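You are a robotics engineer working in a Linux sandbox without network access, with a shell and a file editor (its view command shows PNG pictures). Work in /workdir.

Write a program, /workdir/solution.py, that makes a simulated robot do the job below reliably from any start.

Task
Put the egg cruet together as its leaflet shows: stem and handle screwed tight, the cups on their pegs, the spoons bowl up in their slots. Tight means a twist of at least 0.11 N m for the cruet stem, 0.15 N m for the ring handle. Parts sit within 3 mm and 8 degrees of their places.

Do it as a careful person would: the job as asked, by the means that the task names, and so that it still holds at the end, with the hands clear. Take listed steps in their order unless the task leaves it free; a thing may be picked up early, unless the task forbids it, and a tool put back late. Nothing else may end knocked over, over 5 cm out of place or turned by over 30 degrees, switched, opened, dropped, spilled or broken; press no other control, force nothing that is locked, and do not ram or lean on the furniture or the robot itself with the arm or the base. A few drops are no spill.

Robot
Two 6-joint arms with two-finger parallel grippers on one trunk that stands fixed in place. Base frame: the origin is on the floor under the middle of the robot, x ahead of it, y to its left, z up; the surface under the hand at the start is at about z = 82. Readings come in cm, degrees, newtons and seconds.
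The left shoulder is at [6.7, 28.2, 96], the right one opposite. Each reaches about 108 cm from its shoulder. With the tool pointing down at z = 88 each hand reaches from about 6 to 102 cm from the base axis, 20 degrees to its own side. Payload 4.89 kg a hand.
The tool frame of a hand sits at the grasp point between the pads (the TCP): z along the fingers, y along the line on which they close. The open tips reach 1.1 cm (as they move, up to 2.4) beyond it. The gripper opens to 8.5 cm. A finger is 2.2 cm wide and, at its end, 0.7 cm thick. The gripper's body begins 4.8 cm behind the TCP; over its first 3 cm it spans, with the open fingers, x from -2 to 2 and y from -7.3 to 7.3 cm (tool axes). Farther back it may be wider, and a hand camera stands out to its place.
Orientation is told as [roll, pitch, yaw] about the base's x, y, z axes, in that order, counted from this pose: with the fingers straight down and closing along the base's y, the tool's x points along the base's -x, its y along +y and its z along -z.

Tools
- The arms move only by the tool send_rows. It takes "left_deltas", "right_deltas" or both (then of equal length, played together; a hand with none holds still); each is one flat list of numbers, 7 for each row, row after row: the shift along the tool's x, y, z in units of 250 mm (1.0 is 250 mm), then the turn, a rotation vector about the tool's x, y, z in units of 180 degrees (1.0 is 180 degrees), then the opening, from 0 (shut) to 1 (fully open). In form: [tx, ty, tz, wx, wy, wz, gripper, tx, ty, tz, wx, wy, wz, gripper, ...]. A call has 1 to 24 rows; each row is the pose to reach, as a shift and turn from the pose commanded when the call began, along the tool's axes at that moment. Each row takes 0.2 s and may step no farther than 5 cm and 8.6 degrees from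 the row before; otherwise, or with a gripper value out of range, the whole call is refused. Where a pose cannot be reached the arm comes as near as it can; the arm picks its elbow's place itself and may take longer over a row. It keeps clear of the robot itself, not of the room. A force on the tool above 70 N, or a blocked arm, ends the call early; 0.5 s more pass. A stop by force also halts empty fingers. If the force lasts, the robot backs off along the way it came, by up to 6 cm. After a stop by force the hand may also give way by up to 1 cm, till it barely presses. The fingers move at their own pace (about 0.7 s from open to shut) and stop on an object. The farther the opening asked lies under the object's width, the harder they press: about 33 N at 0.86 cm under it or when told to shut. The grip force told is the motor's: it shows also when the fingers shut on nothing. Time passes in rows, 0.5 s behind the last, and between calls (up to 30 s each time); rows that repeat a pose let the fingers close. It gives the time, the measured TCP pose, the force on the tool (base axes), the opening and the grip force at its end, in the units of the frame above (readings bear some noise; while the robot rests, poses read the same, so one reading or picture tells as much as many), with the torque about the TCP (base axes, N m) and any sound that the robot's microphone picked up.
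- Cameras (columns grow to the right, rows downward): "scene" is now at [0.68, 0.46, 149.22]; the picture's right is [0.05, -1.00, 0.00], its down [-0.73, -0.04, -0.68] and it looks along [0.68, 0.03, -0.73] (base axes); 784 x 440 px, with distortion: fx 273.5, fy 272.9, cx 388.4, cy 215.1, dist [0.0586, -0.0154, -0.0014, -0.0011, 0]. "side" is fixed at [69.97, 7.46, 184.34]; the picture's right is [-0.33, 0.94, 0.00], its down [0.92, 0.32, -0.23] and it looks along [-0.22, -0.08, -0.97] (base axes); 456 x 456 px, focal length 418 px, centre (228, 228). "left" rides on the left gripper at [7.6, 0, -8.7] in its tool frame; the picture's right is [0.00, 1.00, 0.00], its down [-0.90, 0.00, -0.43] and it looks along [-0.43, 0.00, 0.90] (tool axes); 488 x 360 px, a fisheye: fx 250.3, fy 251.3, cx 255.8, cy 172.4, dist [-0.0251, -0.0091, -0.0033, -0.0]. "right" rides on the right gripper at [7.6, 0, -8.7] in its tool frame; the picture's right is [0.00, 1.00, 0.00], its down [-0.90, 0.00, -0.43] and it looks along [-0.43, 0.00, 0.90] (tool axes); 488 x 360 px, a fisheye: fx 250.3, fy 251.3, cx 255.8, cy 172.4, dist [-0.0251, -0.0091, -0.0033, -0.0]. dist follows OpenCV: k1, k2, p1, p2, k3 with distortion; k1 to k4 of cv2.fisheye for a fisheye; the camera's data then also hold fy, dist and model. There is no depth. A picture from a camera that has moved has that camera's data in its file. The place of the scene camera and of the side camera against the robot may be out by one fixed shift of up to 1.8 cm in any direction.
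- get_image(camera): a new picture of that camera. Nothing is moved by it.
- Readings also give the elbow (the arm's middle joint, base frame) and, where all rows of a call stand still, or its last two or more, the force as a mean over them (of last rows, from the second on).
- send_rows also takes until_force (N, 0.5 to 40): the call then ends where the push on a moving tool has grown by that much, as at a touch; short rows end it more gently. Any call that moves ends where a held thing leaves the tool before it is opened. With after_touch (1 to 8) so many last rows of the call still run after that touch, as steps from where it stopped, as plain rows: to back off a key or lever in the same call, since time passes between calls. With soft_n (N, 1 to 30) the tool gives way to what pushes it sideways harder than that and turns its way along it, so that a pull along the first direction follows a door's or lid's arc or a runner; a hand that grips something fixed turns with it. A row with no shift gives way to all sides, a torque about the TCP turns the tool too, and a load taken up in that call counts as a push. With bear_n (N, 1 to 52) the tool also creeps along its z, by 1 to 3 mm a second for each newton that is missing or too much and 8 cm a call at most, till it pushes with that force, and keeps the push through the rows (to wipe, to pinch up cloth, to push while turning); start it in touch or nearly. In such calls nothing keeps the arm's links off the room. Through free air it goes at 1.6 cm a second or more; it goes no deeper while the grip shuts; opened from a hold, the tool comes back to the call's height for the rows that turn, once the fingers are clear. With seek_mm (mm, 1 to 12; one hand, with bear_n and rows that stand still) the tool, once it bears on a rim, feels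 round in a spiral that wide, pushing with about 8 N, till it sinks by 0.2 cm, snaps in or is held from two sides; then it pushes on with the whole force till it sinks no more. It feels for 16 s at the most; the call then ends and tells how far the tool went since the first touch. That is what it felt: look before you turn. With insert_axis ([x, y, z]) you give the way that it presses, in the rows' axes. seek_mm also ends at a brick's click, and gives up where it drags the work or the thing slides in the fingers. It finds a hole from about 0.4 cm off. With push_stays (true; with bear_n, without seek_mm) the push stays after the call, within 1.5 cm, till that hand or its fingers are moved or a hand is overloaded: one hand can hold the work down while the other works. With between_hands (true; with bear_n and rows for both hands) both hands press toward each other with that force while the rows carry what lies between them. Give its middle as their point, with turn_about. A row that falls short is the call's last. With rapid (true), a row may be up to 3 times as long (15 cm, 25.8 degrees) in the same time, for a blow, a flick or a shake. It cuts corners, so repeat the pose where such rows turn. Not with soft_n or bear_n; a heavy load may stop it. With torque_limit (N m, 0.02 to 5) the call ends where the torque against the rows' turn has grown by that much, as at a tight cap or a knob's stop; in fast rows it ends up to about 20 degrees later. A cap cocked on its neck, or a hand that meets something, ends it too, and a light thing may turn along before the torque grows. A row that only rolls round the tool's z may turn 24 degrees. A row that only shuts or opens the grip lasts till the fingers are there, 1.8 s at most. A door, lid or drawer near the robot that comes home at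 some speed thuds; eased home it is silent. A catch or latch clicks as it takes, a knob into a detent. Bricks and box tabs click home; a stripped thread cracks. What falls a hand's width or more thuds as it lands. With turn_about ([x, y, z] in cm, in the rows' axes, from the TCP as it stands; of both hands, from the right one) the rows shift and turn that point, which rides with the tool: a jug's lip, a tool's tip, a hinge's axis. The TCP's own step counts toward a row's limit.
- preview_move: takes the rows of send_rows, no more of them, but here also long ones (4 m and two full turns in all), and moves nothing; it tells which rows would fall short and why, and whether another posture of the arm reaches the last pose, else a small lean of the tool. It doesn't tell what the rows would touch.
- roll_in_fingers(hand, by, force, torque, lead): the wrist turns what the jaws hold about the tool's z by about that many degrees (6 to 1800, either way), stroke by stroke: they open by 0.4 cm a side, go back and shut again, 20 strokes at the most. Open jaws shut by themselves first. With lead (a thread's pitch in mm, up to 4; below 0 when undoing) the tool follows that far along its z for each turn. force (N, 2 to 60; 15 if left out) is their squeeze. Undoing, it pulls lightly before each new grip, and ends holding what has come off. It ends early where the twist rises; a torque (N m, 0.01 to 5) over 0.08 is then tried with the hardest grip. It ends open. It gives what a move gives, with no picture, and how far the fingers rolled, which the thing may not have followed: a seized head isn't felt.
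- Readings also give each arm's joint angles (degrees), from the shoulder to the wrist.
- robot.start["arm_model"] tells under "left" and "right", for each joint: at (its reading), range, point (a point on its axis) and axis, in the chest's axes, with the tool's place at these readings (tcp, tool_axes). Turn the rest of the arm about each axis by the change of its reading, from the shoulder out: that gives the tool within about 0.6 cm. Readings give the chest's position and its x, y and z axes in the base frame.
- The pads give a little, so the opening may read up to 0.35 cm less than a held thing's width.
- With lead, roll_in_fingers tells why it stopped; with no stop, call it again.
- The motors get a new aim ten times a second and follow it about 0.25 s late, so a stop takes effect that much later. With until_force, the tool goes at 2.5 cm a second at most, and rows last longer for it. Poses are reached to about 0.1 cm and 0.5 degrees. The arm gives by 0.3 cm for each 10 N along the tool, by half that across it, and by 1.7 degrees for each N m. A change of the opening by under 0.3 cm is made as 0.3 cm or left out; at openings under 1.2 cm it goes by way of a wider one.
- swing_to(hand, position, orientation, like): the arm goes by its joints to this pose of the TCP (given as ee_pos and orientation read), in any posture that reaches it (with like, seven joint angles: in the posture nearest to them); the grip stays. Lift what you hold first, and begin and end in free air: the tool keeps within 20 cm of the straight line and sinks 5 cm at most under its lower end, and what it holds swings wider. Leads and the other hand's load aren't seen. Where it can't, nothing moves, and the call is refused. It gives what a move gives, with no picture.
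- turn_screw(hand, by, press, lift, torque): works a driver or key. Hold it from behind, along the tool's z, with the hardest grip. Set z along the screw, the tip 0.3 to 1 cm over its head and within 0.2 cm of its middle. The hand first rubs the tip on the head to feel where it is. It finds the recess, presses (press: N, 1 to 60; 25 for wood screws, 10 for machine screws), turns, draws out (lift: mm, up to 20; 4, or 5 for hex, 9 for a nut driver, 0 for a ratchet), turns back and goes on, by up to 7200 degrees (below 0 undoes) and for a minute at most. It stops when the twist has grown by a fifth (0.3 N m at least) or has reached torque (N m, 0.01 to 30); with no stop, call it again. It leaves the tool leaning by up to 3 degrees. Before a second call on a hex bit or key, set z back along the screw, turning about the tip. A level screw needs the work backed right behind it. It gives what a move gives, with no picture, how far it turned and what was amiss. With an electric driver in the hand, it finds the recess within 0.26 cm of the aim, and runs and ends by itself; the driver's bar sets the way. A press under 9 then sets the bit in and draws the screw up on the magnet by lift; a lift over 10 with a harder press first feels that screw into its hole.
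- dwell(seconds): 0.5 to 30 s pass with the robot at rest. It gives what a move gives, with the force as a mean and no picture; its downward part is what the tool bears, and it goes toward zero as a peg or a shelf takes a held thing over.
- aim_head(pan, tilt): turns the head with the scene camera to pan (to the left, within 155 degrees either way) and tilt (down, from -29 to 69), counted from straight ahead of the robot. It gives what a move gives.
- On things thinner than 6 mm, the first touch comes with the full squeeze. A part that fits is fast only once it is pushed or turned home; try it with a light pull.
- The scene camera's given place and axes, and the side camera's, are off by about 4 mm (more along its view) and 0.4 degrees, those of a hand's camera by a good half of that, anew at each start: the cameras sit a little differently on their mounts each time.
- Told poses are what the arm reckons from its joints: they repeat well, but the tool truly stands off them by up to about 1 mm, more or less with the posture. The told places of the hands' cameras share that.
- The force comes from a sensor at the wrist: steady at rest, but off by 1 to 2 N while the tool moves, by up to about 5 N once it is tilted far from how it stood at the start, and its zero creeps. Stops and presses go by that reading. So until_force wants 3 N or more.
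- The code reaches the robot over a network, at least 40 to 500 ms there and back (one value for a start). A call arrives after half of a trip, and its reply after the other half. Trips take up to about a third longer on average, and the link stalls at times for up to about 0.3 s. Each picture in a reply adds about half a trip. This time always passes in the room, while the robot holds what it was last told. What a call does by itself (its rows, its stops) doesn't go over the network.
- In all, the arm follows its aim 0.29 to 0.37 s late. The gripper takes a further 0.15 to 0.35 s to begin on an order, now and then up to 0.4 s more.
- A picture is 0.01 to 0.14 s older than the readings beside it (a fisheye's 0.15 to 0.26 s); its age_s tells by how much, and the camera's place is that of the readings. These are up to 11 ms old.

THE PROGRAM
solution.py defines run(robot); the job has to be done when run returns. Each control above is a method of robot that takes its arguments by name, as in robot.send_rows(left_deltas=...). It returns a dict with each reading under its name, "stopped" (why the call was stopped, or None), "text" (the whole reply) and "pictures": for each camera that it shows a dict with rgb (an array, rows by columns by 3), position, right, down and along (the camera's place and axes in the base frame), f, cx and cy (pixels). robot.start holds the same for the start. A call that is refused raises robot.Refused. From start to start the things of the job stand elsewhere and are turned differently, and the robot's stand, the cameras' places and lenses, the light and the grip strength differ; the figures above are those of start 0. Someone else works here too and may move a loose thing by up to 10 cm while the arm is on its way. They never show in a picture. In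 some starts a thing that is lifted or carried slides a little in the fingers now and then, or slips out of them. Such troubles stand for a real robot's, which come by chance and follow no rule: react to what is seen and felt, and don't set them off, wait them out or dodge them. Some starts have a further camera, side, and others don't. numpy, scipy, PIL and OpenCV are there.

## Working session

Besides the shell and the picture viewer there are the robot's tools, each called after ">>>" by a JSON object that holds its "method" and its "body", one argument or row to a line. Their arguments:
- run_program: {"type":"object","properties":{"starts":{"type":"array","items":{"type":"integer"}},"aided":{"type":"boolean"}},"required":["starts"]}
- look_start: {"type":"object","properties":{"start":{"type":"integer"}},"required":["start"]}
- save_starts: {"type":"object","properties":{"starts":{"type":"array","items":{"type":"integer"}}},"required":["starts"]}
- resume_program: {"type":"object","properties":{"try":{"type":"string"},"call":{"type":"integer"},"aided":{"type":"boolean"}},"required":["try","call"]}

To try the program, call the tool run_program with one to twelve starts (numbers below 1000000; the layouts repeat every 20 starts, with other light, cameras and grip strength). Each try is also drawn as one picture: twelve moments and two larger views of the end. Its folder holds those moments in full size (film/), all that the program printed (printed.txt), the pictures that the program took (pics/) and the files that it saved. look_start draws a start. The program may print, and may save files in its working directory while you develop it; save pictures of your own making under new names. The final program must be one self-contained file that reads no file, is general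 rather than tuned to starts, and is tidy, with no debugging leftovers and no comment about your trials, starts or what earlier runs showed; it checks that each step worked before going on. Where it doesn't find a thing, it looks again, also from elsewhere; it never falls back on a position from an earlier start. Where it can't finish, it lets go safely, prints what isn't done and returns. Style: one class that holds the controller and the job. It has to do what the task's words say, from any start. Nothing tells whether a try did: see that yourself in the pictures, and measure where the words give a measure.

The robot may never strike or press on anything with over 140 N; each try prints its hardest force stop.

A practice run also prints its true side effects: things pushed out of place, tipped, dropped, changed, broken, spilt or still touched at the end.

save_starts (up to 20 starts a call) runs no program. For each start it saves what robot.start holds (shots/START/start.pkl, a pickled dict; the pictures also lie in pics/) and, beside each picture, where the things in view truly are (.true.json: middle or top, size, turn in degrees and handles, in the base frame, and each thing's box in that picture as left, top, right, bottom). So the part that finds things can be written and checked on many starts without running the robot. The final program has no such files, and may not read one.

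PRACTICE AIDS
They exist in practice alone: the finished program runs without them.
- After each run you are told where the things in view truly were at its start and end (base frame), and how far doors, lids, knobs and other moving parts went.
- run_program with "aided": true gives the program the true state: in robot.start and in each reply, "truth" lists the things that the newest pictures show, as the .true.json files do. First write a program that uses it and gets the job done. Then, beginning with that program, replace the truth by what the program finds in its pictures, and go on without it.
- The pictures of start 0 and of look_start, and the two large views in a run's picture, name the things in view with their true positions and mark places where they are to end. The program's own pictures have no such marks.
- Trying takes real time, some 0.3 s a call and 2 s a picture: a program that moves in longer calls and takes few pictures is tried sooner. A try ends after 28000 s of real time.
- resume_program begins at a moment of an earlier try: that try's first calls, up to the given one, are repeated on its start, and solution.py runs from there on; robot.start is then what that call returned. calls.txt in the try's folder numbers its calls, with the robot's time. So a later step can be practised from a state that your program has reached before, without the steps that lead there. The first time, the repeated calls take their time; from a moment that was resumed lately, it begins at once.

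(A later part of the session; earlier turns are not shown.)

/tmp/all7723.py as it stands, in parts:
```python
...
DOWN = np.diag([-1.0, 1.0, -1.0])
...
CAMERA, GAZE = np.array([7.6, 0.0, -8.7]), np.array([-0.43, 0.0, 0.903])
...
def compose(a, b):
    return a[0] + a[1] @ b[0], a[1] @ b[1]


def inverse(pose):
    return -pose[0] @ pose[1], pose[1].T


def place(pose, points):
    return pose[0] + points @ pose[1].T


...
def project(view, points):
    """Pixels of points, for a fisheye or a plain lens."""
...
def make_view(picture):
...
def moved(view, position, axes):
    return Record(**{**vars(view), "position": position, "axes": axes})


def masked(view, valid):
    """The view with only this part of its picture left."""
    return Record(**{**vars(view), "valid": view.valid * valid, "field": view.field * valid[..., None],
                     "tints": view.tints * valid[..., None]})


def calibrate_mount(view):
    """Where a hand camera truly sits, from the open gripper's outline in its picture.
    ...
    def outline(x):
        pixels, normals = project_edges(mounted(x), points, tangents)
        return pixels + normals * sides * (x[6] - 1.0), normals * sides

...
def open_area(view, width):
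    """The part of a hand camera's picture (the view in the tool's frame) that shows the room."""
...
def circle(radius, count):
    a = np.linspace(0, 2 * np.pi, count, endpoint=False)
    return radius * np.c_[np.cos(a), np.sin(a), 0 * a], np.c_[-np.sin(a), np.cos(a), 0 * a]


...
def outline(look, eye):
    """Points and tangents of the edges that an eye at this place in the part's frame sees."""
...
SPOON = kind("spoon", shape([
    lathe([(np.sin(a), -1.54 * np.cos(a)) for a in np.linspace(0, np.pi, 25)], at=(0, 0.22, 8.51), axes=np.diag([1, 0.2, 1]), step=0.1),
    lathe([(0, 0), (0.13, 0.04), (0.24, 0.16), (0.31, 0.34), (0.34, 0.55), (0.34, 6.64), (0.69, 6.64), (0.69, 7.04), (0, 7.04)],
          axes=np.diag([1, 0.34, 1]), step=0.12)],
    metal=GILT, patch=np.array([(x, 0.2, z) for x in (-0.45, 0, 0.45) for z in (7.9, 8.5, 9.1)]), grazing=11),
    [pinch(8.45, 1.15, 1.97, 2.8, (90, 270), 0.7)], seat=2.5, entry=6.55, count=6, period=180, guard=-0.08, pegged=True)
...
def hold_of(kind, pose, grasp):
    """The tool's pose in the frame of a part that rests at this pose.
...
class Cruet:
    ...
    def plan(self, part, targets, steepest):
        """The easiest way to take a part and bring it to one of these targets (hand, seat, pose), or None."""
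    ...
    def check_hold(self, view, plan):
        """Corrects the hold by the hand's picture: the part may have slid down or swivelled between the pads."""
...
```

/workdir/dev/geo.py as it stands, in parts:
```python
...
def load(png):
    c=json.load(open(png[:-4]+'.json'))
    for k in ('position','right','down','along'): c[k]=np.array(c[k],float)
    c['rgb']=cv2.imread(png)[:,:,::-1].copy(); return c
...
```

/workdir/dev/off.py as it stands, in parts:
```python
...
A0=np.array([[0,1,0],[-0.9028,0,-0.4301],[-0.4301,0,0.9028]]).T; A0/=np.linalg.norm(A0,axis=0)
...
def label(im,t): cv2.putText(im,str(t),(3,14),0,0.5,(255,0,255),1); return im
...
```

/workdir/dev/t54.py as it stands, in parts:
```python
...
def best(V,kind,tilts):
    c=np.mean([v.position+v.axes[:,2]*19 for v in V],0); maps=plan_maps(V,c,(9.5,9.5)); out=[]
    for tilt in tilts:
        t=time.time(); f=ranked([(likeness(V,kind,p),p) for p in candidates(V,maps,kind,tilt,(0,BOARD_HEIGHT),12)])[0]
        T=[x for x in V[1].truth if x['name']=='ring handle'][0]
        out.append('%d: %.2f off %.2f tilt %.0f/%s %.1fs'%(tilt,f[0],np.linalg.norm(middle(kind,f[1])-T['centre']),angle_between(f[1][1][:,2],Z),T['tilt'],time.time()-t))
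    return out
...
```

View /workdir/v/a.png

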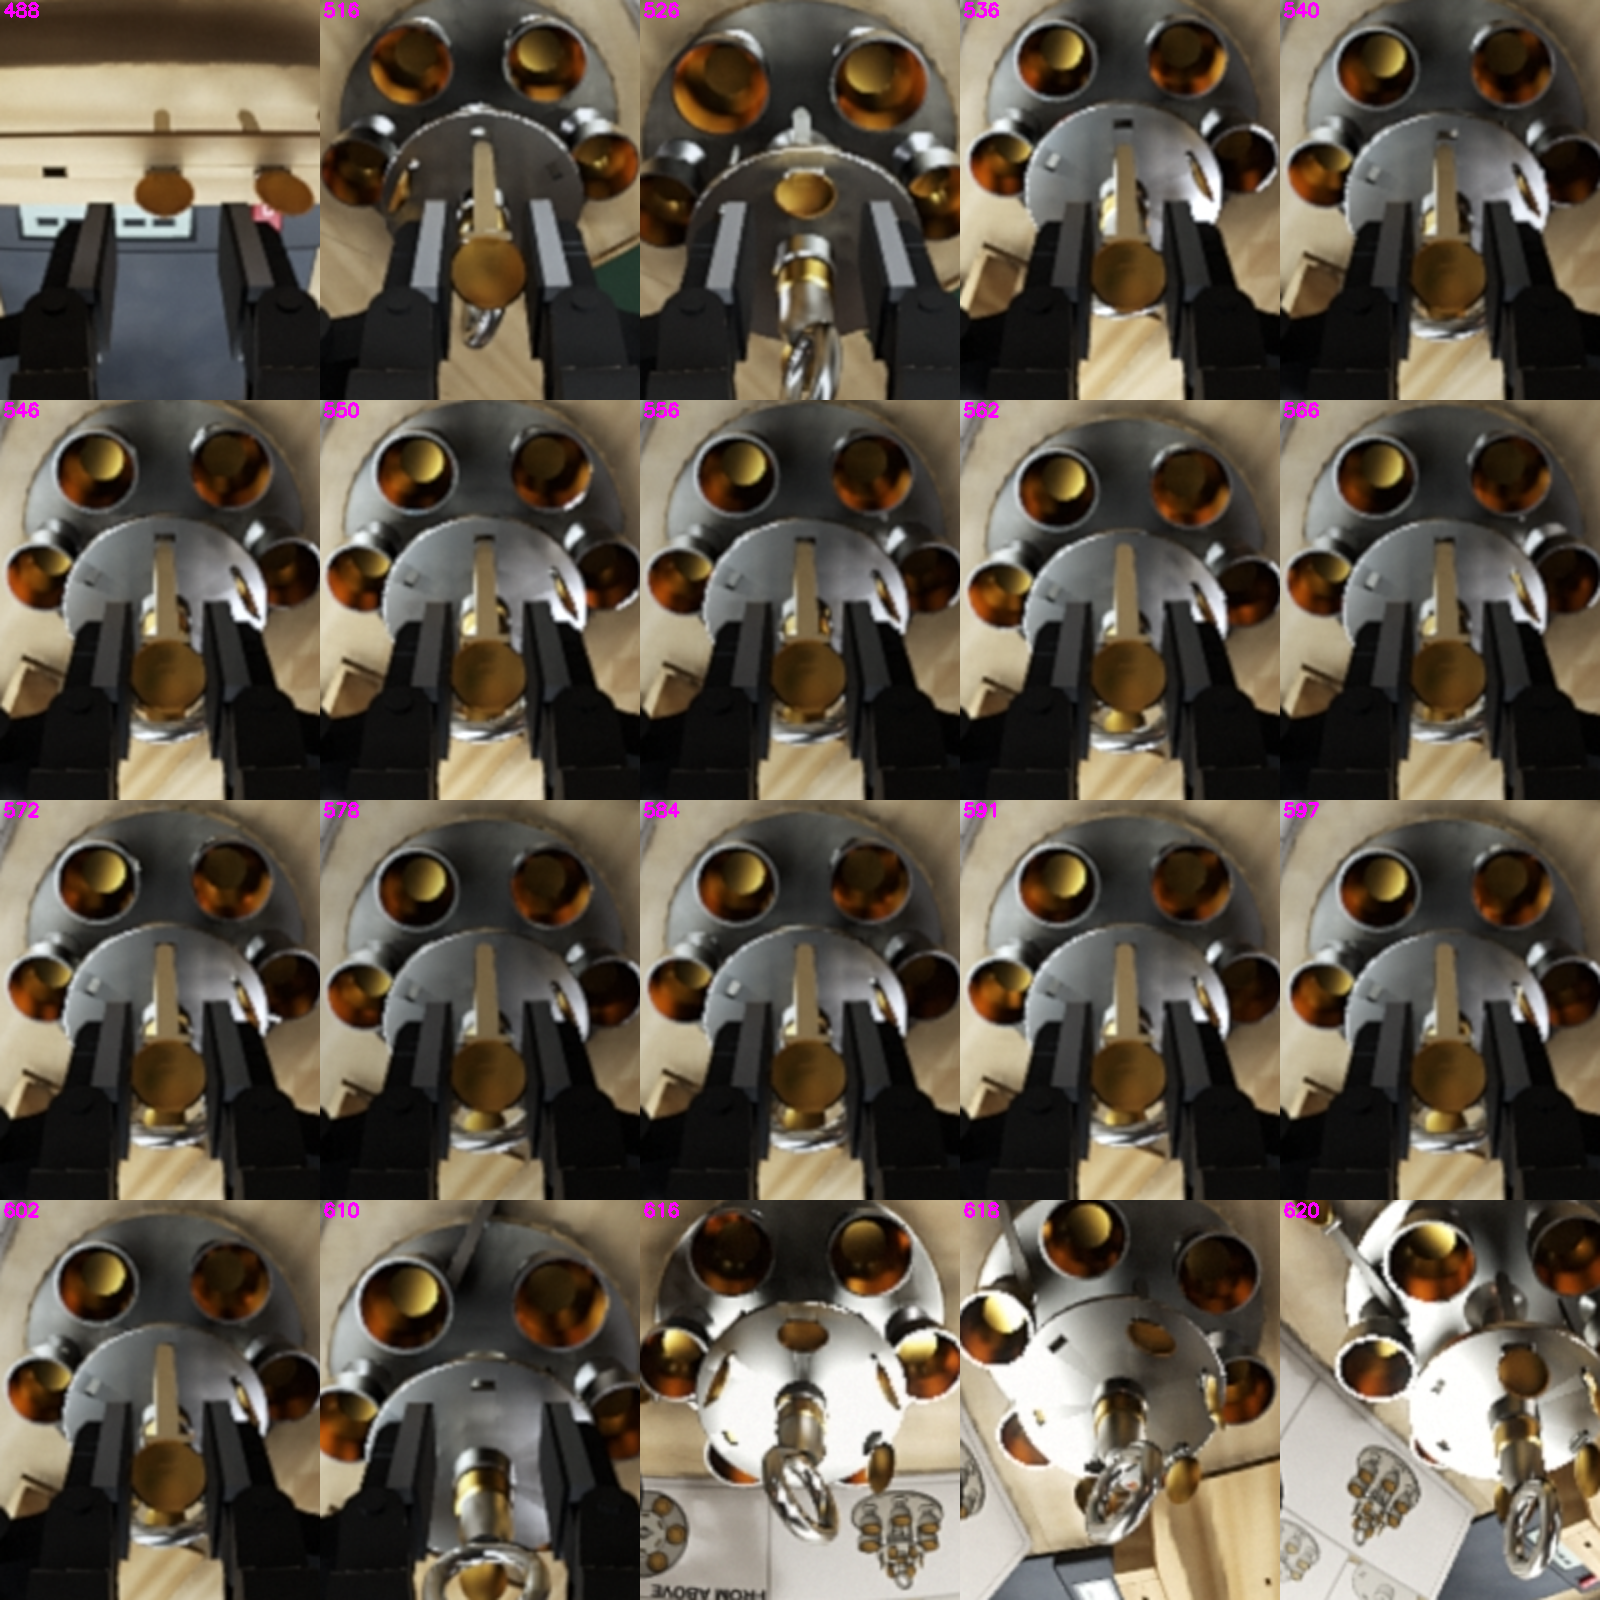

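```bash
cd /workdir/dev; cat off.py; cat > clean.py <<'E'
"""views from the pics of a clean run"""
from off import *
import json
def pic(run,n):
    f=glob.glob(f'/workdir/runs/{run}/pics/{n:03d}_[lr]*.json'); f=f[0]; d=json.load(open(f)); d['rgb']=cv2.imread(f[:-4]+'png')[...,::-1].copy(); return os.path.basename(f)[:-5].split('_')[1],d
_m={}
def mounts(run,hand):
    if (run,hand) not in _m:
        d=json.load(open(f'/workdir/runs/{run}/pics/000_{hand}.json')); d['rgb']=cv2.imread(f'/workdir/runs/{run}/pics/000_{hand}.png')[...,::-1].copy(); v=make_view(d)
        told=(CAMERA+TOLD,DOWN.T@v.axes); best=None
        for f in sorted(glob.glob(f'/workdir/runs/{run}/pics/0[0-4]?_{hand}.png'))[1:6]:
            v=make_view(pic(run,int(os.path.basename(f)[:3]))[1]); m,s=calibrate_mount(moved(v,*told))
            if best is None or s>best[1]: best=m,s
            if s>.7: break
        _m[run,hand]=told,best[0]
    return _m[run,hand]
TOLD=np.zeros(3)
def cv_(run,n,width=1.97):
    hand,d=pic(run,n); v=make_view(d); told,m=mounts(run,hand); tool=compose((v.position,v.axes),inverse(told))
    v=masked(moved(v,*compose(tool,(m.position,m.axes))),open_area(m,width)); v.tool=tool; v.hand=hand; v.n=n; return v
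E
cat > t73.py <<'E'
from clean import *
np.set_printoptions(suppress=True,precision=2)
class C(Cruet):
    def __init__(s): pass
    def pose(s,h): return s.tool
    def width(s,h): return 1.96
def over(v,pose,z=4,box=(226,140,286,260)):
    x0,y0,x1,y1=box; im=cv2.resize(v.rgb[y0:y1,x0:x1],None,fx=z,fy=z,interpolation=cv2.INTER_CUBIC)
    pts,_=outline(SPOON.look,(v.position-pose[0])@pose[1])
    for u in (project(v,place(pose,pts))-[x0,y0]+.5)*z-.5: cv2.circle(im,(int(round(u[0])),int(round(u[1]))),0,(0,255,0),-1)
    return im
if __name__=='__main__':
  c=C(); run=sys.argv[1]; ims=[]
  for ns in eval(sys.argv[2]):
    g=Record(pinch=SPOON.pinches[0],spin=270,lean=0); plan=Record(hand='left',part=Record(kind=SPOON),grasp=g,hold=hold_of(SPOON,(Z,np.eye(3)),g))
    for n in ns:
        v=cv_(run,n); c.tool=v.tool; c.check_hold(v,plan); sp=inverse(plan.hold); print(n,'tip',sp[0],'axis',sp[1][:,2],'pinch',place(sp,8.45*Z), 'tool',v.tool[0],v.tool[1][:,2])
        ims.append(label(over(v,compose(v.tool,sp)),str(n)))
  while len(ims)%7: ims.append(ims[0]*0)
  cv2.imwrite('/workdir/v/a.png',np.vstack([np.hstack(ims[i:i+7]) for i in range(0,len(ims),7)])[...,::-1])
E
python3 t73.py 025_start206 "[[493,498,506,512,516,521],[536,540,546,550,556,562,566,572,578,584,591,597,602]]"
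```

```text
"""offline helpers on top of the solution parts"""
import glob, json, pickle, os, sys, time
import geo
from geo import sheet, start, truth, load
for f in sorted(glob.glob("/workdir/dev/p[1-4]_*.py")): exec(compile(open(f).read(),f,'exec'))
np.set_printoptions(suppress=True,precision=2,linewidth=200)
A0=np.array([[0,1,0],[-0.9028,0,-0.4301],[-0.4301,0,0.9028]]).T; A0/=np.linalg.norm(A0,axis=0)
TOLD={'left':np.array([7.5665,.0992,-8.5307]),'right':np.array([7.5688,.1203,-8.785])}
def cal_views(pics,hand,calpics=None,widths=None):
    V=[make_view(p) for p in pics]; calpics=calpics or pics
    v=moved(V[0],TOLD[hand],A0); v.rgb=np.median([p['rgb'] for p in calpics],0)
    m,q=calibrate_mount(v); out=[]
    for i,w in enumerate(V):
        R=w.axes@A0.T; p=w.position-R@TOLD[hand]; w=moved(w,p+R@m.position,R@m.axes); w.valid=open_area(m,8.5 if widths is None else widths[i]); w.field=w.field*w.valid[...,None]; w.tool=(p,R); out.append(w)
    return out
def run_views(run,hand,skip=1):
    fs=sorted(glob.glob(f'/workdir/runs/{run}/pics/*{hand}.png')); P=[load(f) for f in fs]
    return cal_views(P[skip:],hand,P)
def draw(view,part,pose,half=None,size=400,dots=True,centre=None):
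    pts,_=outline(part,(view.position-pose[0])@pose[1]); u=project(view,pose[0]+pts@pose[1].T)
    c=(u.max(0)+u.min(0))/2 if centre is None else project(view,centre); half=half or (np.ptp(u,axis=0).max()/2+8); k=size/(2*half)
    im=cv2.warpAffine(view.rgb,np.array([[k,0,size/2-k*c[0]],[0,k,size/2-k*c[1]]]),(size,size),flags=cv2.INTER_CUBIC)
    if dots:
        for p in (u-c)*k+size/2: cv2.circle(im,(int(round(p[0])),int(round(p[1]))),1,(0,255,255),-1)
    return im
def label(im,t): cv2.putText(im,str(t),(3,14),0,0.5,(255,0,255),1); return im
def lv(f):
    v=Record(**pickle.load(open(f,'rb'))); v.field=edge_field(v.rgb)*v.valid[...,None]; v.tints=metal_tints(v.rgb)*v.valid[...,None]; return v
def lvs(run,pat='*'): return [lv(f) for f in sorted(glob.glob(f'/workdir/runs/{run}/v[0-9][0-9][0-9]_{pat}.pkl'))]
def dv(run,n):
    d=pickle.load(open(f'/workdir/runs/{run}/v{n:03d}.pkl','rb')); v=Record(**d); v.rgb=cv2.imdecode(v.rgb,1)
    v.valid=np.unpackbits(v.valid).reshape(v.rgb.shape[:2]).astype(np.float32); v.field=edge_field(v.rgb)*v.valid[...,None]; v.tints=metal_tints(v.rgb)*v.valid[...,None]; return v
def dvs(run,ns=None):
    ns=ns or sorted(int(os.path.basename(f)[1:4]) for f in glob.glob(f'/workdir/runs/{run}/v[0-9][0-9][0-9].pkl'))
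    return [dv(run,n) for n in ns]
def tr(run): return pickle.load(open(f'/workdir/runs/{run}/truth.pkl','rb'))Traceback (most recent call last):
  File "/workdir/dev/t73.py", line 3, in <module>
    class C(Cruet):
            ^^^^^
NameError: name 'Cruet' is not defined. Did you mean: 'True'?
```

View /workdir/v/a.png

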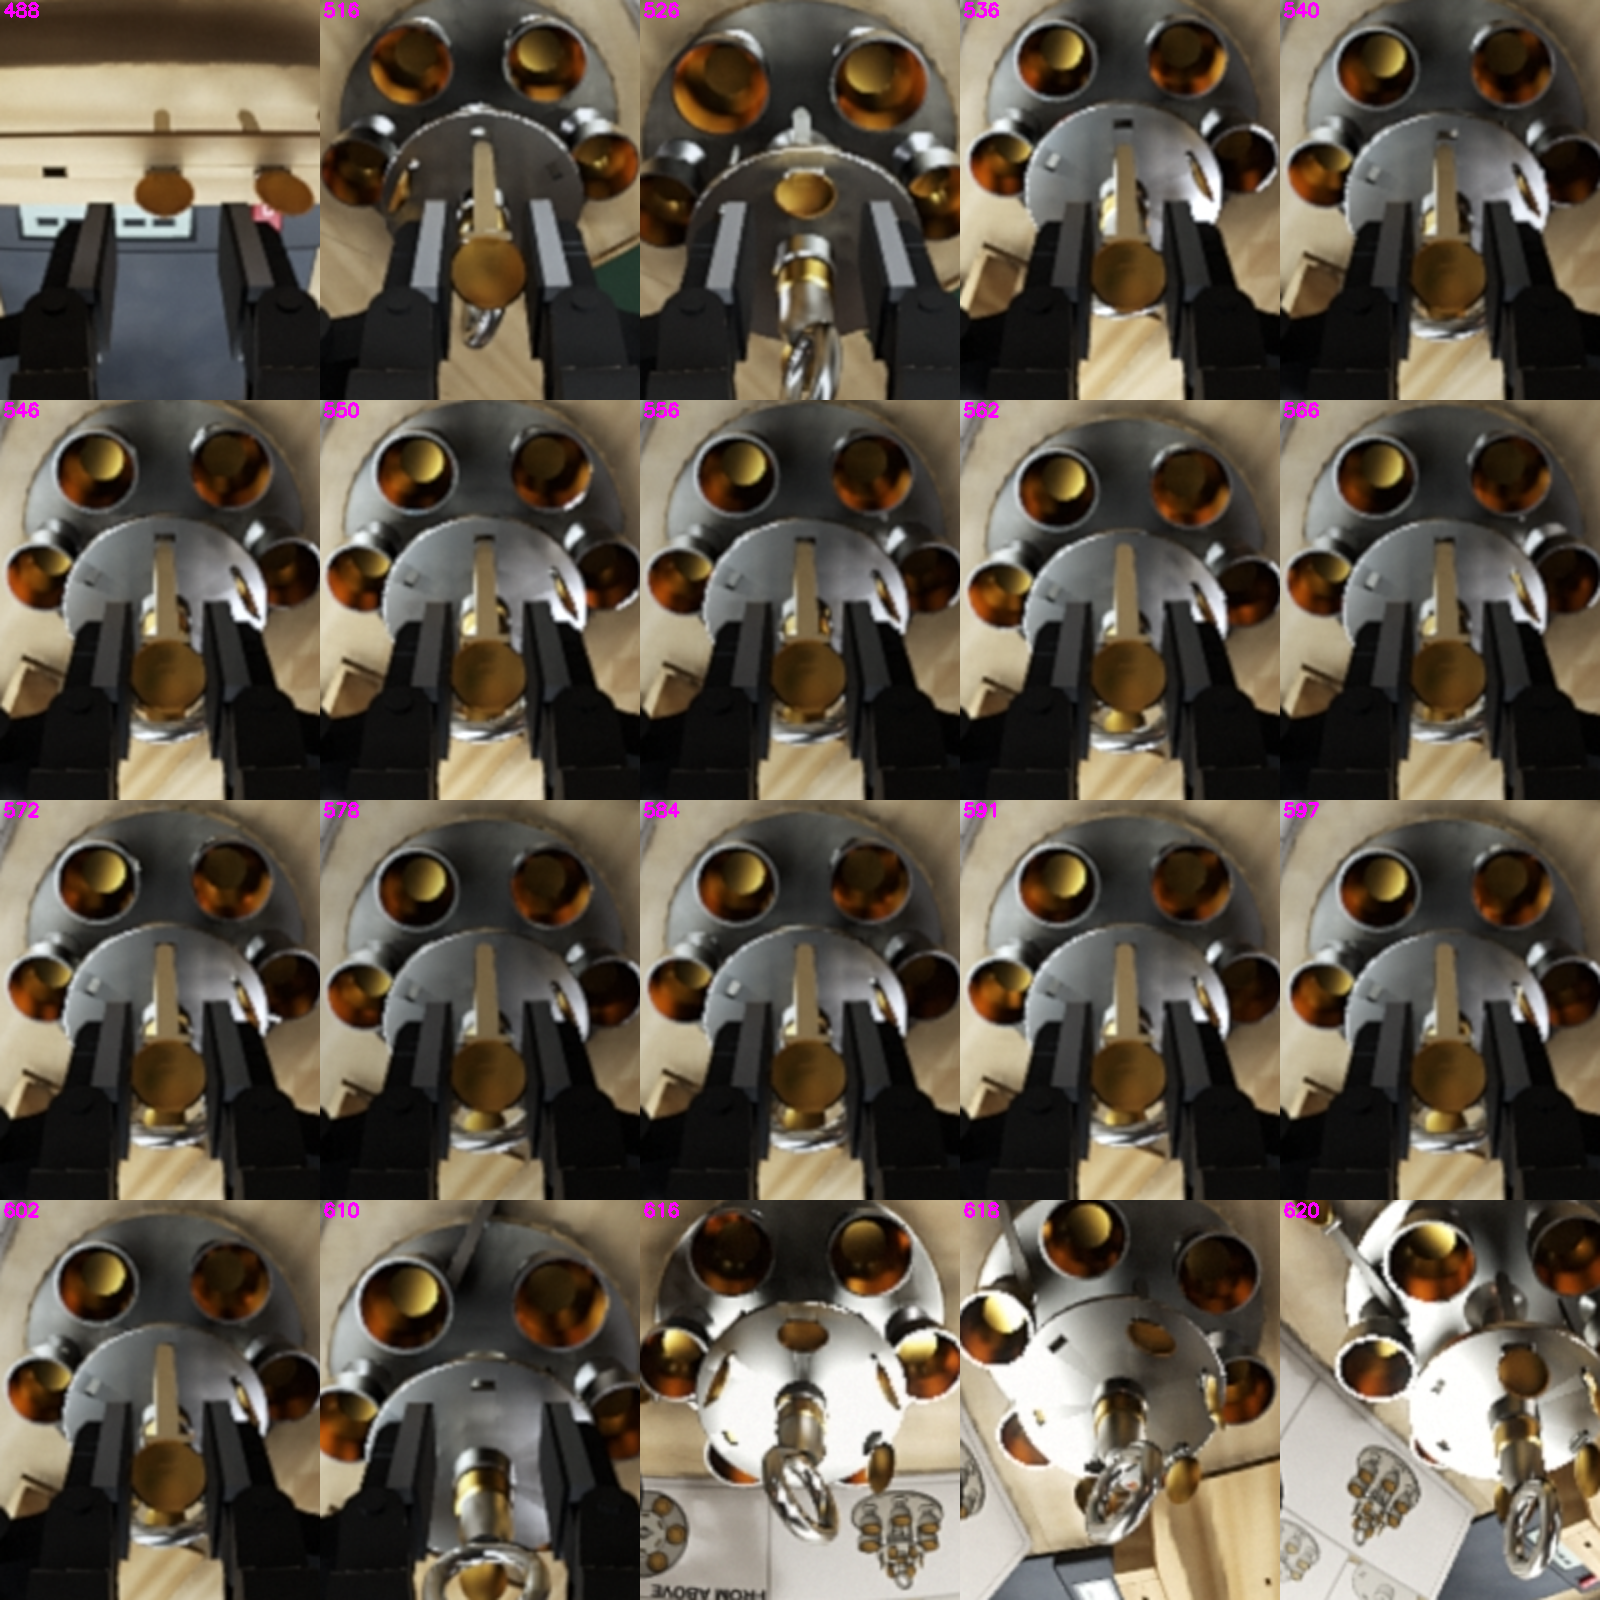

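```bash
cd /workdir/dev; sed -i 's|^import json$|import json\nexec(open("/workdir/dev/p5_arm.py").read()+open("/workdir/dev/p6_job.py").read())|' clean.py; python3 t73.py 025_start206 "[[493,498,506,512,516,521],[536,540,546,550,556,562,566,572,578,584,591,597,602]]"
```

```text
493 tip [-0.6  -0.07  9.88] axis [-0.01  0.01 -1.  ] pinch [-0.7  -0.    1.43] tool [ 66.73  -3.62 104.56] [-0.   -0.01 -1.  ]
498 tip [-0.63 -0.07  9.88] axis [-0.01  0.01 -1.  ] pinch [-0.7  -0.    1.43] tool [ 66.94  -3.56 103.63] [ 0.   -0.01 -1.  ]
506 tip [-0.65 -0.07  9.89] axis [-0.01  0.01 -1.  ] pinch [-0.7  -0.    1.44] tool [ 66.95  -3.41 103.65] [ 0.   -0.01 -1.  ]
512 tip [-0.61 -0.08  9.88] axis [-0.01  0.01 -1.  ] pinch [-0.7  -0.    1.43] tool [ 66.84  -3.55 103.64] [ 0.01 -0.01 -1.  ]
516 tip [-0.6  -0.08  9.88] axis [-0.01  0.01 -1.  ] pinch [-0.7  -0.    1.43] tool [ 66.81  -3.45 103.65] [ 0.01 -0.02 -1.  ]
521 tip [-0.69 -0.08  9.87] axis [-0.    0.01 -1.  ] pinch [-0.7  -0.    1.42] tool [ 66.89  -3.36 103.67] [-0.   -0.02 -1.  ]
536 tip [-0.72  0.07  9.75] axis [ 0.   -0.01 -1.  ] pinch [-0.7 -0.   1.3] tool [ 66.43 -11.32 104.5 ] [-0. -0. -1.]
540 tip [-0.75  0.06  9.7 ] axis [ 0.01 -0.01 -1.  ] pinch [-0.7  -0.    1.25] tool [ 66.53 -11.4  103.52] [ 0.01  0.   -1.  ]
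546 tip [-0.62  0.06  9.5 ] axis [-0.01 -0.01 -1.  ] pinch [-0.7  -0.    1.05] tool [ 66.53 -11.42 103.45] [ 0.01 -0.01 -1.  ]
550 tip [-0.96  0.05  9.7 ] axis [ 0.03 -0.01 -1.  ] pinch [-0.7   0.    1.26] tool [ 66.42 -11.35 103.51] [ 0.01 -0.02 -1.  ]
556 tip [-1.15  0.06  9.66] axis [ 0.05 -0.01 -1.  ] pinch [-0.7   0.    1.22] tool [ 66.43 -11.33 103.46] [ 0.02 -0.03 -1.  ]
562 tip [-1.02  0.05  9.72] axis [ 0.04 -0.01 -1.  ] pinch [-0.71  0.    1.28] tool [ 66.48 -11.42 103.48] [ 0.04 -0.07 -1.  ]
566 tip [-1.05  0.05  9.69] axis [ 0.04 -0.01 -1.  ] pinch [-0.7   0.    1.25] tool [ 66.4  -11.24 103.51] [ 0.02 -0.04 -1.  ]
572 tip [-0.94  0.05  9.72] axis [ 0.03 -0.01 -1.  ] pinch [-0.71  0.    1.27] tool [ 66.47 -11.32 103.47] [ 0.03 -0.05 -1.  ]
578 tip [-0.66  0.04  9.72] axis [-0. -0. -1.] pinch [-0.7   0.    1.27] tool [ 66.41 -11.24 103.42] [ 0.05 -0.08 -1.  ]
584 tip [-0.72  0.04  9.74] axis [ 0. -0. -1.] pinch [-0.71  0.    1.29] tool [ 66.6  -11.55 103.52] [ 0.02 -0.04 -1.  ]
591 tip [-0.69  0.04  9.75] axis [-0. -0. -1.] pinch [-0.71  0.    1.3 ] tool [ 66.37 -11.09 103.51] [ 0.05 -0.07 -1.  ]
597 tip [-0.65  0.04  9.72] axis [-0.01 -0.   -1.  ] pinch [-0.7   0.    1.27] tool [ 66.49 -11.39 103.5 ] [ 0.05 -0.07 -1.  ]
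602 tip [-0.71  0.04  9.75] axis [ 0. -0. -1.] pinch [-0.71  0.    1.3 ] tool [ 66.41 -11.16 103.51] [ 0.04 -0.07 -1.  ]
```

View /workdir/v/a.png

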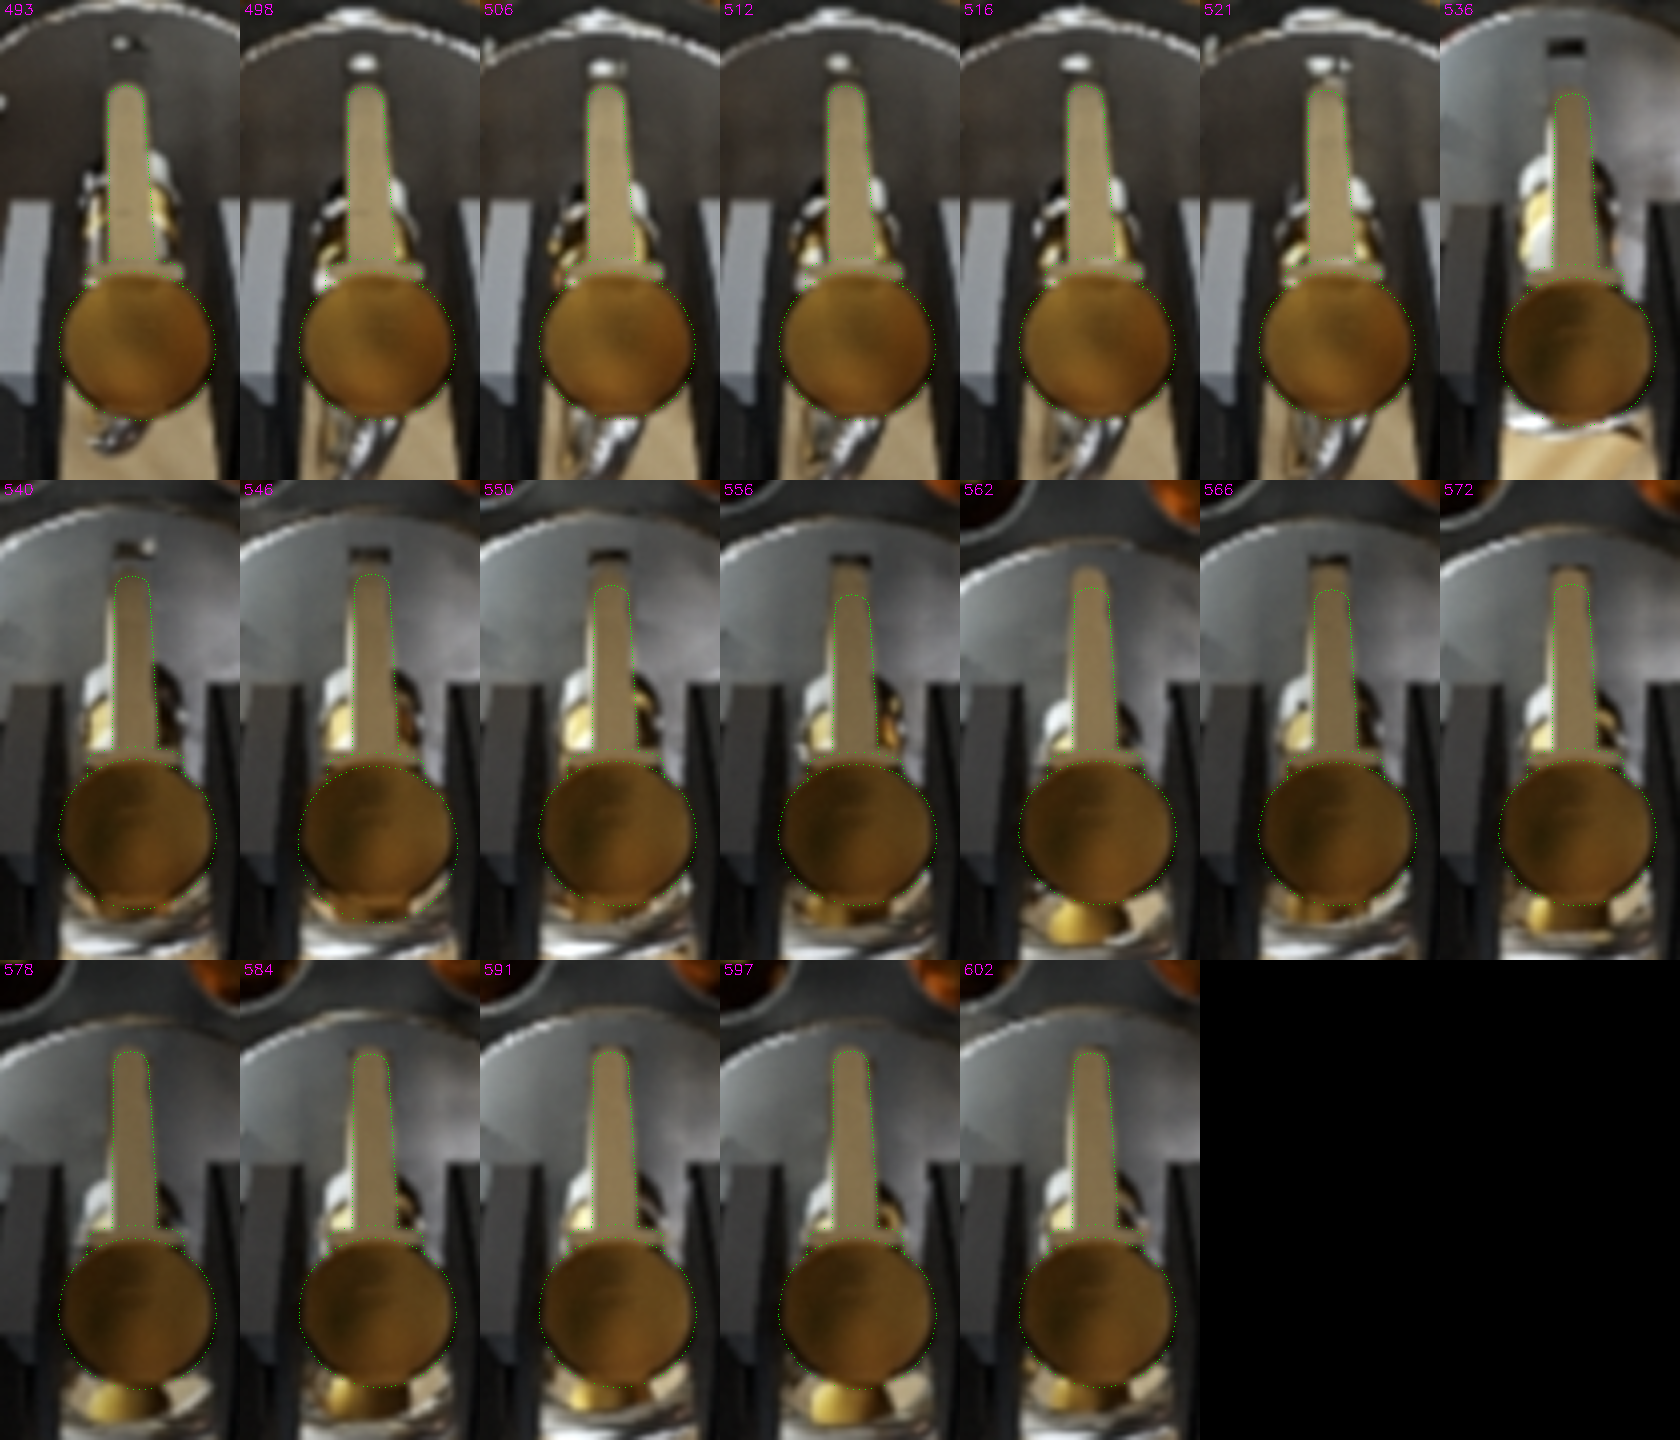

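```bash
cd /workdir/dev; cat > t74.py <<'E'
import glob,json,os,numpy as np,sys,pickle
out={}
for d in sorted(glob.glob('/workdir/runs/%s_*'%sys.argv[1])):
    P=[(int(os.path.basename(f).split('_')[0]),json.load(open(f))) for f in glob.glob(d+'/pics/*_[lr]*.json') if 'true' not in f]; P.sort(key=lambda p:p[0])
    seq=[]; last=None
    for n,p in P:
        if n<300 or n>900: continue
        A=np.array([p['right'],p['down'],p['along']]).T; A0=np.array([[0,1,0],[-0.9028,0,-0.4301],[-0.4301,0,0.9028]]).T; R=A@A0.T; t=np.array(p['position'])-R@[7.6,0,-8.7]
        if last is not None and np.linalg.norm(t-last)<1.8 and t[2]>98: seq[-1].append(n)
        else: seq.append([n])
        last=t
    out[os.path.basename(d)]=[s for s in seq if len(s)>1]; print(os.path.basename(d),out[os.path.basename(d)])
pickle.dump(out,open('tries%s.pkl'%sys.argv[1],'wb'))
E
python3 t74.py 025; cat t51.py
```

```text
025_start200 [[322, 327], [438, 442]]
025_start201 [[346, 351]]
025_start202 [[326, 331], [427, 432, 436], [451, 455, 459, 463, 467, 472, 476, 481, 485, 489, 494, 499, 505, 511, 518], [560, 566, 570, 575, 582]]
025_start203 [[376, 381], [511, 517, 522]]
025_start204 [[348, 353]]
025_start205 [[354, 359], [444, 448, 453, 458, 465, 471, 477, 482, 489, 493, 499, 504, 511, 515, 522]]
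025_start206 [[367, 373], [493, 498, 506, 512, 516, 521], [536, 540, 546, 550, 556, 562, 566, 572, 578, 584, 591, 597, 602]]
025_start207 [[348, 353], [523, 528, 534]]
025_start208 [[320, 325]]
025_start209 [[309, 314], [436, 442, 446, 450, 458, 463], [495, 500, 506, 510, 517, 522]]
025_start210 [[331, 336]]
025_start211 [[492, 496, 502, 506], [521, 525, 532]]
from off import *
import re
def taps(run):
    n=None; out=[]; fits=[]
    for l in open(f'/workdir/runs/{run}/log.txt'):
        l=l.strip()
        if l.startswith('. view'): n=int(l.split()[2]); fits=[]
        elif l.startswith('. fit [view') and l.count('view')==1:
            g=[np.fromstring(x,sep=' ') for x in re.findall(r'\[([-\d. e]+)\]',l)]; fits.append((g[0],g[1],g[2],float(l.split('score')[1].split()[0])))
        elif l.startswith('. t='):
            g=re.findall(r'\[([-\d., ]+)\]',l); f=f'/workdir/runs/{run}/h{n or 0:03d}.pkl'
            if "'until_force': 4" in l and os.path.exists(f):
                name,pinch,hold=pickle.load(open(f,'rb'))
                if name=='spoon' and eval(g[0])[2]>93 and len(fits)>2:
                    v=dv(run,n); p0=compose(v.tool,inverse(hold)); pl=fits[-1]
                    out.append(Record(run=run,n=n,v=v,p0=p0,tip=fits[0][0],ss=fits[0][3],plate=(pl[0],unit(pl[2])),ps=pl[3],last=last,ok=eval(g[0])[2]<97,z=eval(g[0])[2]))
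            last=np.array(eval(g[-3])),Rotation.from_euler('xyz',eval(g[-2]),degrees=True).as_matrix()@DOWN
    return out
def holdfit(v,pose):
    ax=v.tool[1][:,1]; ab=pose[1][:,2]*8.45
    return fit([v],SPOON.look,pose,[shift(Z,.25),swing(ax,4,ab),swing(np.cross(ax,Z),8,ab)])
def rel(t,p):
    d=place(t.last,place(inverse(t.v.tool),p))-t.plate[0]-3.8*t.plate[1]; return d@t.plate[1],d@np.cross(Z,t.plate[1])
def show(t,dots=True):
    p,s=holdfit(t.v,t.p0); c=(p[0]+t.plate[0]+3.8*t.plate[1])/2; im=draw(t.v,SPOON.look,p,half=26,size=260,centre=c,dots=dots); u=project(t.v,place((t.plate[0],turn(Z,bearing(t.plate[1]))),outline(PLATE.look,np.array([9,0,18.]))[0]))
    for q in (u-project(t.v,c))*5+130: 
        if dots: cv2.circle(im,(int(q[0]),int(q[1])),1,(255,0,0),-1)
    return label(im,'%d %s %+.2f s%.2f p%.2f'%(t.n,'OK' if t.ok else 'no',rel(t,p[0])[0],s,t.ps))
if __name__=='__main__':
  for r in sorted(glob.glob('/workdir/runs/%s_*'%sys.argv[1])):
    s=''; new=True
    for t in taps(os.path.basename(r)):
        cam=t.v.position-t.tip; side=np.sign(cam@t.plate[1]); a,b=rel(t,t.tip)
        if new: s+=' |%s%.0f/%+.0f:'%(t.v.hand[0],angle_between(t.v.tool[1][:,2],-Z),side*angle_between(cam,Z))
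        s+=' %+.0f'%(100*a*side)+(',%+.0f'%(100*b) if abs(b)>.1 else '')+'*'*t.ok; new=t.ok
    print(r[-3:],s)
```

```bash
cd /workdir/dev; (python3 t51.py 022; python3 t51.py 021) > /tmp/a.txt & (python3 t51.py 023; echo; python3 t51.py 024) > /tmp/b.txt; wait; cat /tmp/a.txt; echo; cat /tmp/b.txt
```

```text
114  |l0/+24: +5* |l0/+24: +3* |l5/+25: -2 +10* |l6/+25: +3* |l13/+15: +1* |r0/-21: -2* |l0/+24: +4 +8 -11*
115  |l0/+25: +3* |l5/+28: +2* |l21/+37: -1* |l17/+14: -4* |r5/+27: +3* |l5/+27: +2 +6* |r5/-23: -3* |l0/+25: +2*
120  |l0/+23: +2* |l0/+24: -4* |l0/+23: +3* |l0/+23: +5* |l0/+23: -4* |l0/+23: -1 +4*
122  |r0/+24: -2* |r0/+24: -3* |r5/+27: +3* |r0/+24: +4* |l5/+27: -1* |l5/+21: +4*
123  |r0/+24: -1* |r0/+24: -1* |r5/+27: +4* |r0/+24: +1* |r0/+24: -3* |r0/-21: +3*
124  |r0/+24: -1* |r0/+24: -1* |l0/+24: +4 +8 -9 -5 +15 -15 +5 -10* |l0/+23: -4* |l0/+24: +4* |l0/+23: +1*
125 
126  |r0/+25: -3* |r0/+25: +2* |l0/+24: -1* |l0/+24: -2* |l0/+24: -0* |l0/+23: -3*
128  |r0/+24: +1* |r0/+24: -3 +7* |l0/+25: +1* |l1/+24: -1 +8 -9* |r0/+25: -2* |l0/+24: +2*
129  |r0/+25: +2* |r0/+24: -4* |l1/+24: +0* |l0/+24: -3* |l0/+23: -5 +8* |l0/+24: +5*
131  |r0/+24: +4* |r0/+24: +0* |l0/+25: +0,+10* |l5/+28: +0* |r5/+28: -4* |l0/+25: -4*
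136  |r0/+24: +2* |r0/+24: +0* |r5/+27: -4* |r0/+24: -1* |l5/+26: +1* |r0/-21: +2*
107  |l1/+23: +7* |l10/+28: +1* |r20/+35: -0 +5 -5 -7 +17* |r30/+42: -3 +3 -11 -3 +16* |r0/+23: +1* |l0/+22: -5* |r0/-23: -1* |r19/+35: -1 +0,-10 -4 +6*
110  |r0/+22: -1* |r10/+28: -1* |r10/+28: -3* |r0/-22: -0* |r10/+29: +0* |l10/+29: -2 +7 -7*
112  |r0/+22: -0* |l0/+22: +3 +5 -7* |l10/+29: -0* |l10/+28: +5* |l10/+28: -5* |l0/+22: +2*
113  |r0/+22: -0* |l1/+23: -3* |l10/+29: -1* |r10/+29: -1 +8* |r20/+36: -8 +10* |r0/-23: +0* |l11/+29: -6* |l12/+30: +12 -8*
114  |r20/+35: +4* |l10/+29: +2* |l12/+16: -1* |r10/+29: +1* |l10/+29: -3* |r10/+29: +1* |l10/+28: -1*
115  |r20/+34: -0 +3 -5 -1 +15 -14 +3 -6 +25 -22 +12 -7 +34 -36 -1 +0 +8 -9 -3* |l10/+29: -2 +11 -3 -1 +18 -15 +4 -8 +22 -26 +8 -11 +35 -33 +3 +1 +8* |l11/+30: -7 +1 +18 -19 +2 +0 +22 -29 +7* |r0/-23: +1 +10 -9 +2 +13 -20 -1 -2 +22 -23 +11 -12 +35 -33 -2 -1 +7 -6 -2* |r0/-23: +3 +9 -10 +4 +20 -19 +3 +1 +22
116  |r0/+23: -2* |r0/+22: +0* |r10/+28: +5* |r0/+22: -1* |l10/+27: +3 +12 -6* |r0/-22: -2*
117  |r0/+24: +2* |r10/+30: +3 +6* |l10/+29: -1* |l10/+29: +2* |l0/+22: +4* |l0/+23: -2*
118  |r0/+23: +3* |r0/+22: +1* |r10/+29: -1* |r10/+29: -0* |l10/+28: +2* |l0/+22: +1*
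119  |r0/+23: +3* |l1/+22: -2* |l10/+29: +5 +5 -10 -2* |l10/+28: -3* |l10/+28: +1 +11* |l0/+22: -2*
120 
121  |r0/+23: +1* |r0/+23: +1* |r10/+29: -2 +7* |r0/+23: +1* |l10/+29: -1 +6 -9* |r0/-23: +3*

141  |r1/+25: +0* |r0/+24: +0* |r5/+27: +0* |r0/+24: -1* |l5/+27: +1* |r0/-21: +2*
145  |r0/+24: -1* |r0/+25: -3* |r0/+24: -3* |r0/+25: +1* |l0/+24: -0* |l0/+25: -4*
147  |l0/+24: -0* |l0/+24: +5* |l7/+28: +3* |l5/+24: -5* |l15/+15: -0* |r0/+24: +4* |l1/+24: +0*
150  |r0/+24: +0* |r1/+24: +2* |r5/+27: -4* |r0/+24: -2* |l0/+24: -0* |r0/-21: -2*
151  |r0/+24: +2 +7 -8* |r0/+25: -1* |l0/+24: -5* |l1/+25: -2* |r5/+27: +4* |l0/+24: -2*
152  |l1/+24: -0* |l0/+24: +3* |l0/+24: +1* |l0/+25: -1* |l0/+25: -1 +11 -3 +0 +16 -16* |l0/+24: -0*
153  |r0/+24: -6* |r0/+24: +2* |r5/+27: +1* |l0/+25: -3* |l0/+25: +1* |l0/+25: -1*
154  |l1/+24: -4* |l5/+27: -2* |l4/+24: +0* |l5/+23: -0* |l13/+15: -2* |r0/-21: +0* |l0/+24: -2 +11 -7*
156  |r0/+24: -1* |r0/+24: +3* |r5/+27: +6* |r0/+24: -3* |l0/+23: -3 +10 -6 +1 +17 -17 +7 -8 +22 -24 +14 -15 +35 -30 -3 -3 +7 -6 +4 +17* |r0/-21: -5*
157  |r0/+25: -3* |r0/+25: +2* |l1/+24: +1* |l0/+25: -2 +8 -9 -3* |l0/+24: +2* |l0/+24: -1*
158  |r0/+23: -1* |r0/+24: +1* |r0/+23: +3 +8* |r0/+24: -0 +11* |l0/+24: +4 +3 -6 -1 +21 -16* |l0/+23: +4 +9 -6 +3*
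159  |l1/+26: +2* |l0/+26: -1* |l0/+26: +4* |l0/+25: +0* |l0/+25: +2 +9 -7* |l0/+25: -2*

102  |r0/+24: -1* |r0/+25: -0* |r6/+28: -2* |l5/+27: -2* |r10/+31: -1*
109  |r0/+23: -0* |l5/+27: +0* |l5/+27: -1* |l0/+24: +2 +7 -11* |l0/+24: +2 +6 -10* |l0/+24: +1 +12 -8 -5 +16 -18*
110  |r1/+24: +2* |r0/+23: -1* |r5/+27: +2* |r0/+24: -3* |l0/+24: -0*
112 
115  |r16/+34: -1* |l5/+28: -3* |r25/+39: +0* |r0/+25: +1* |l5/+28: +1* |r1/+23: +1* |l5/+28: +4* |r5/-24: +3* |l5/+28: -3*
117  |r0/+24: -1* |r0/+25: -2 +5* |l5/+27: -5* |l5/+28: -4* |l0/+24: +3*
120  |r0/+24: -1* |l0/+23: +2* |r40/+48: +1* |l5/+26: +3* |l0/+23: +2* |l0/+23: +2*
122  |r0/+24: -2* |r0/+24: +1* |r5/+27: -3* |l5/+27: -3* |r10/+30: +0*
129  |r0/+24: +1 +10 -10* |r0/+24: +3* |l0/+24: -3* |l0/+24: +1* |r10/+30: -3* |l0/+23: -4*
t97  |r0/+23: +3* |r0/+23: +2* |l5/+27: +3* |l5/+27: +6* |l0/+24: +2*
```

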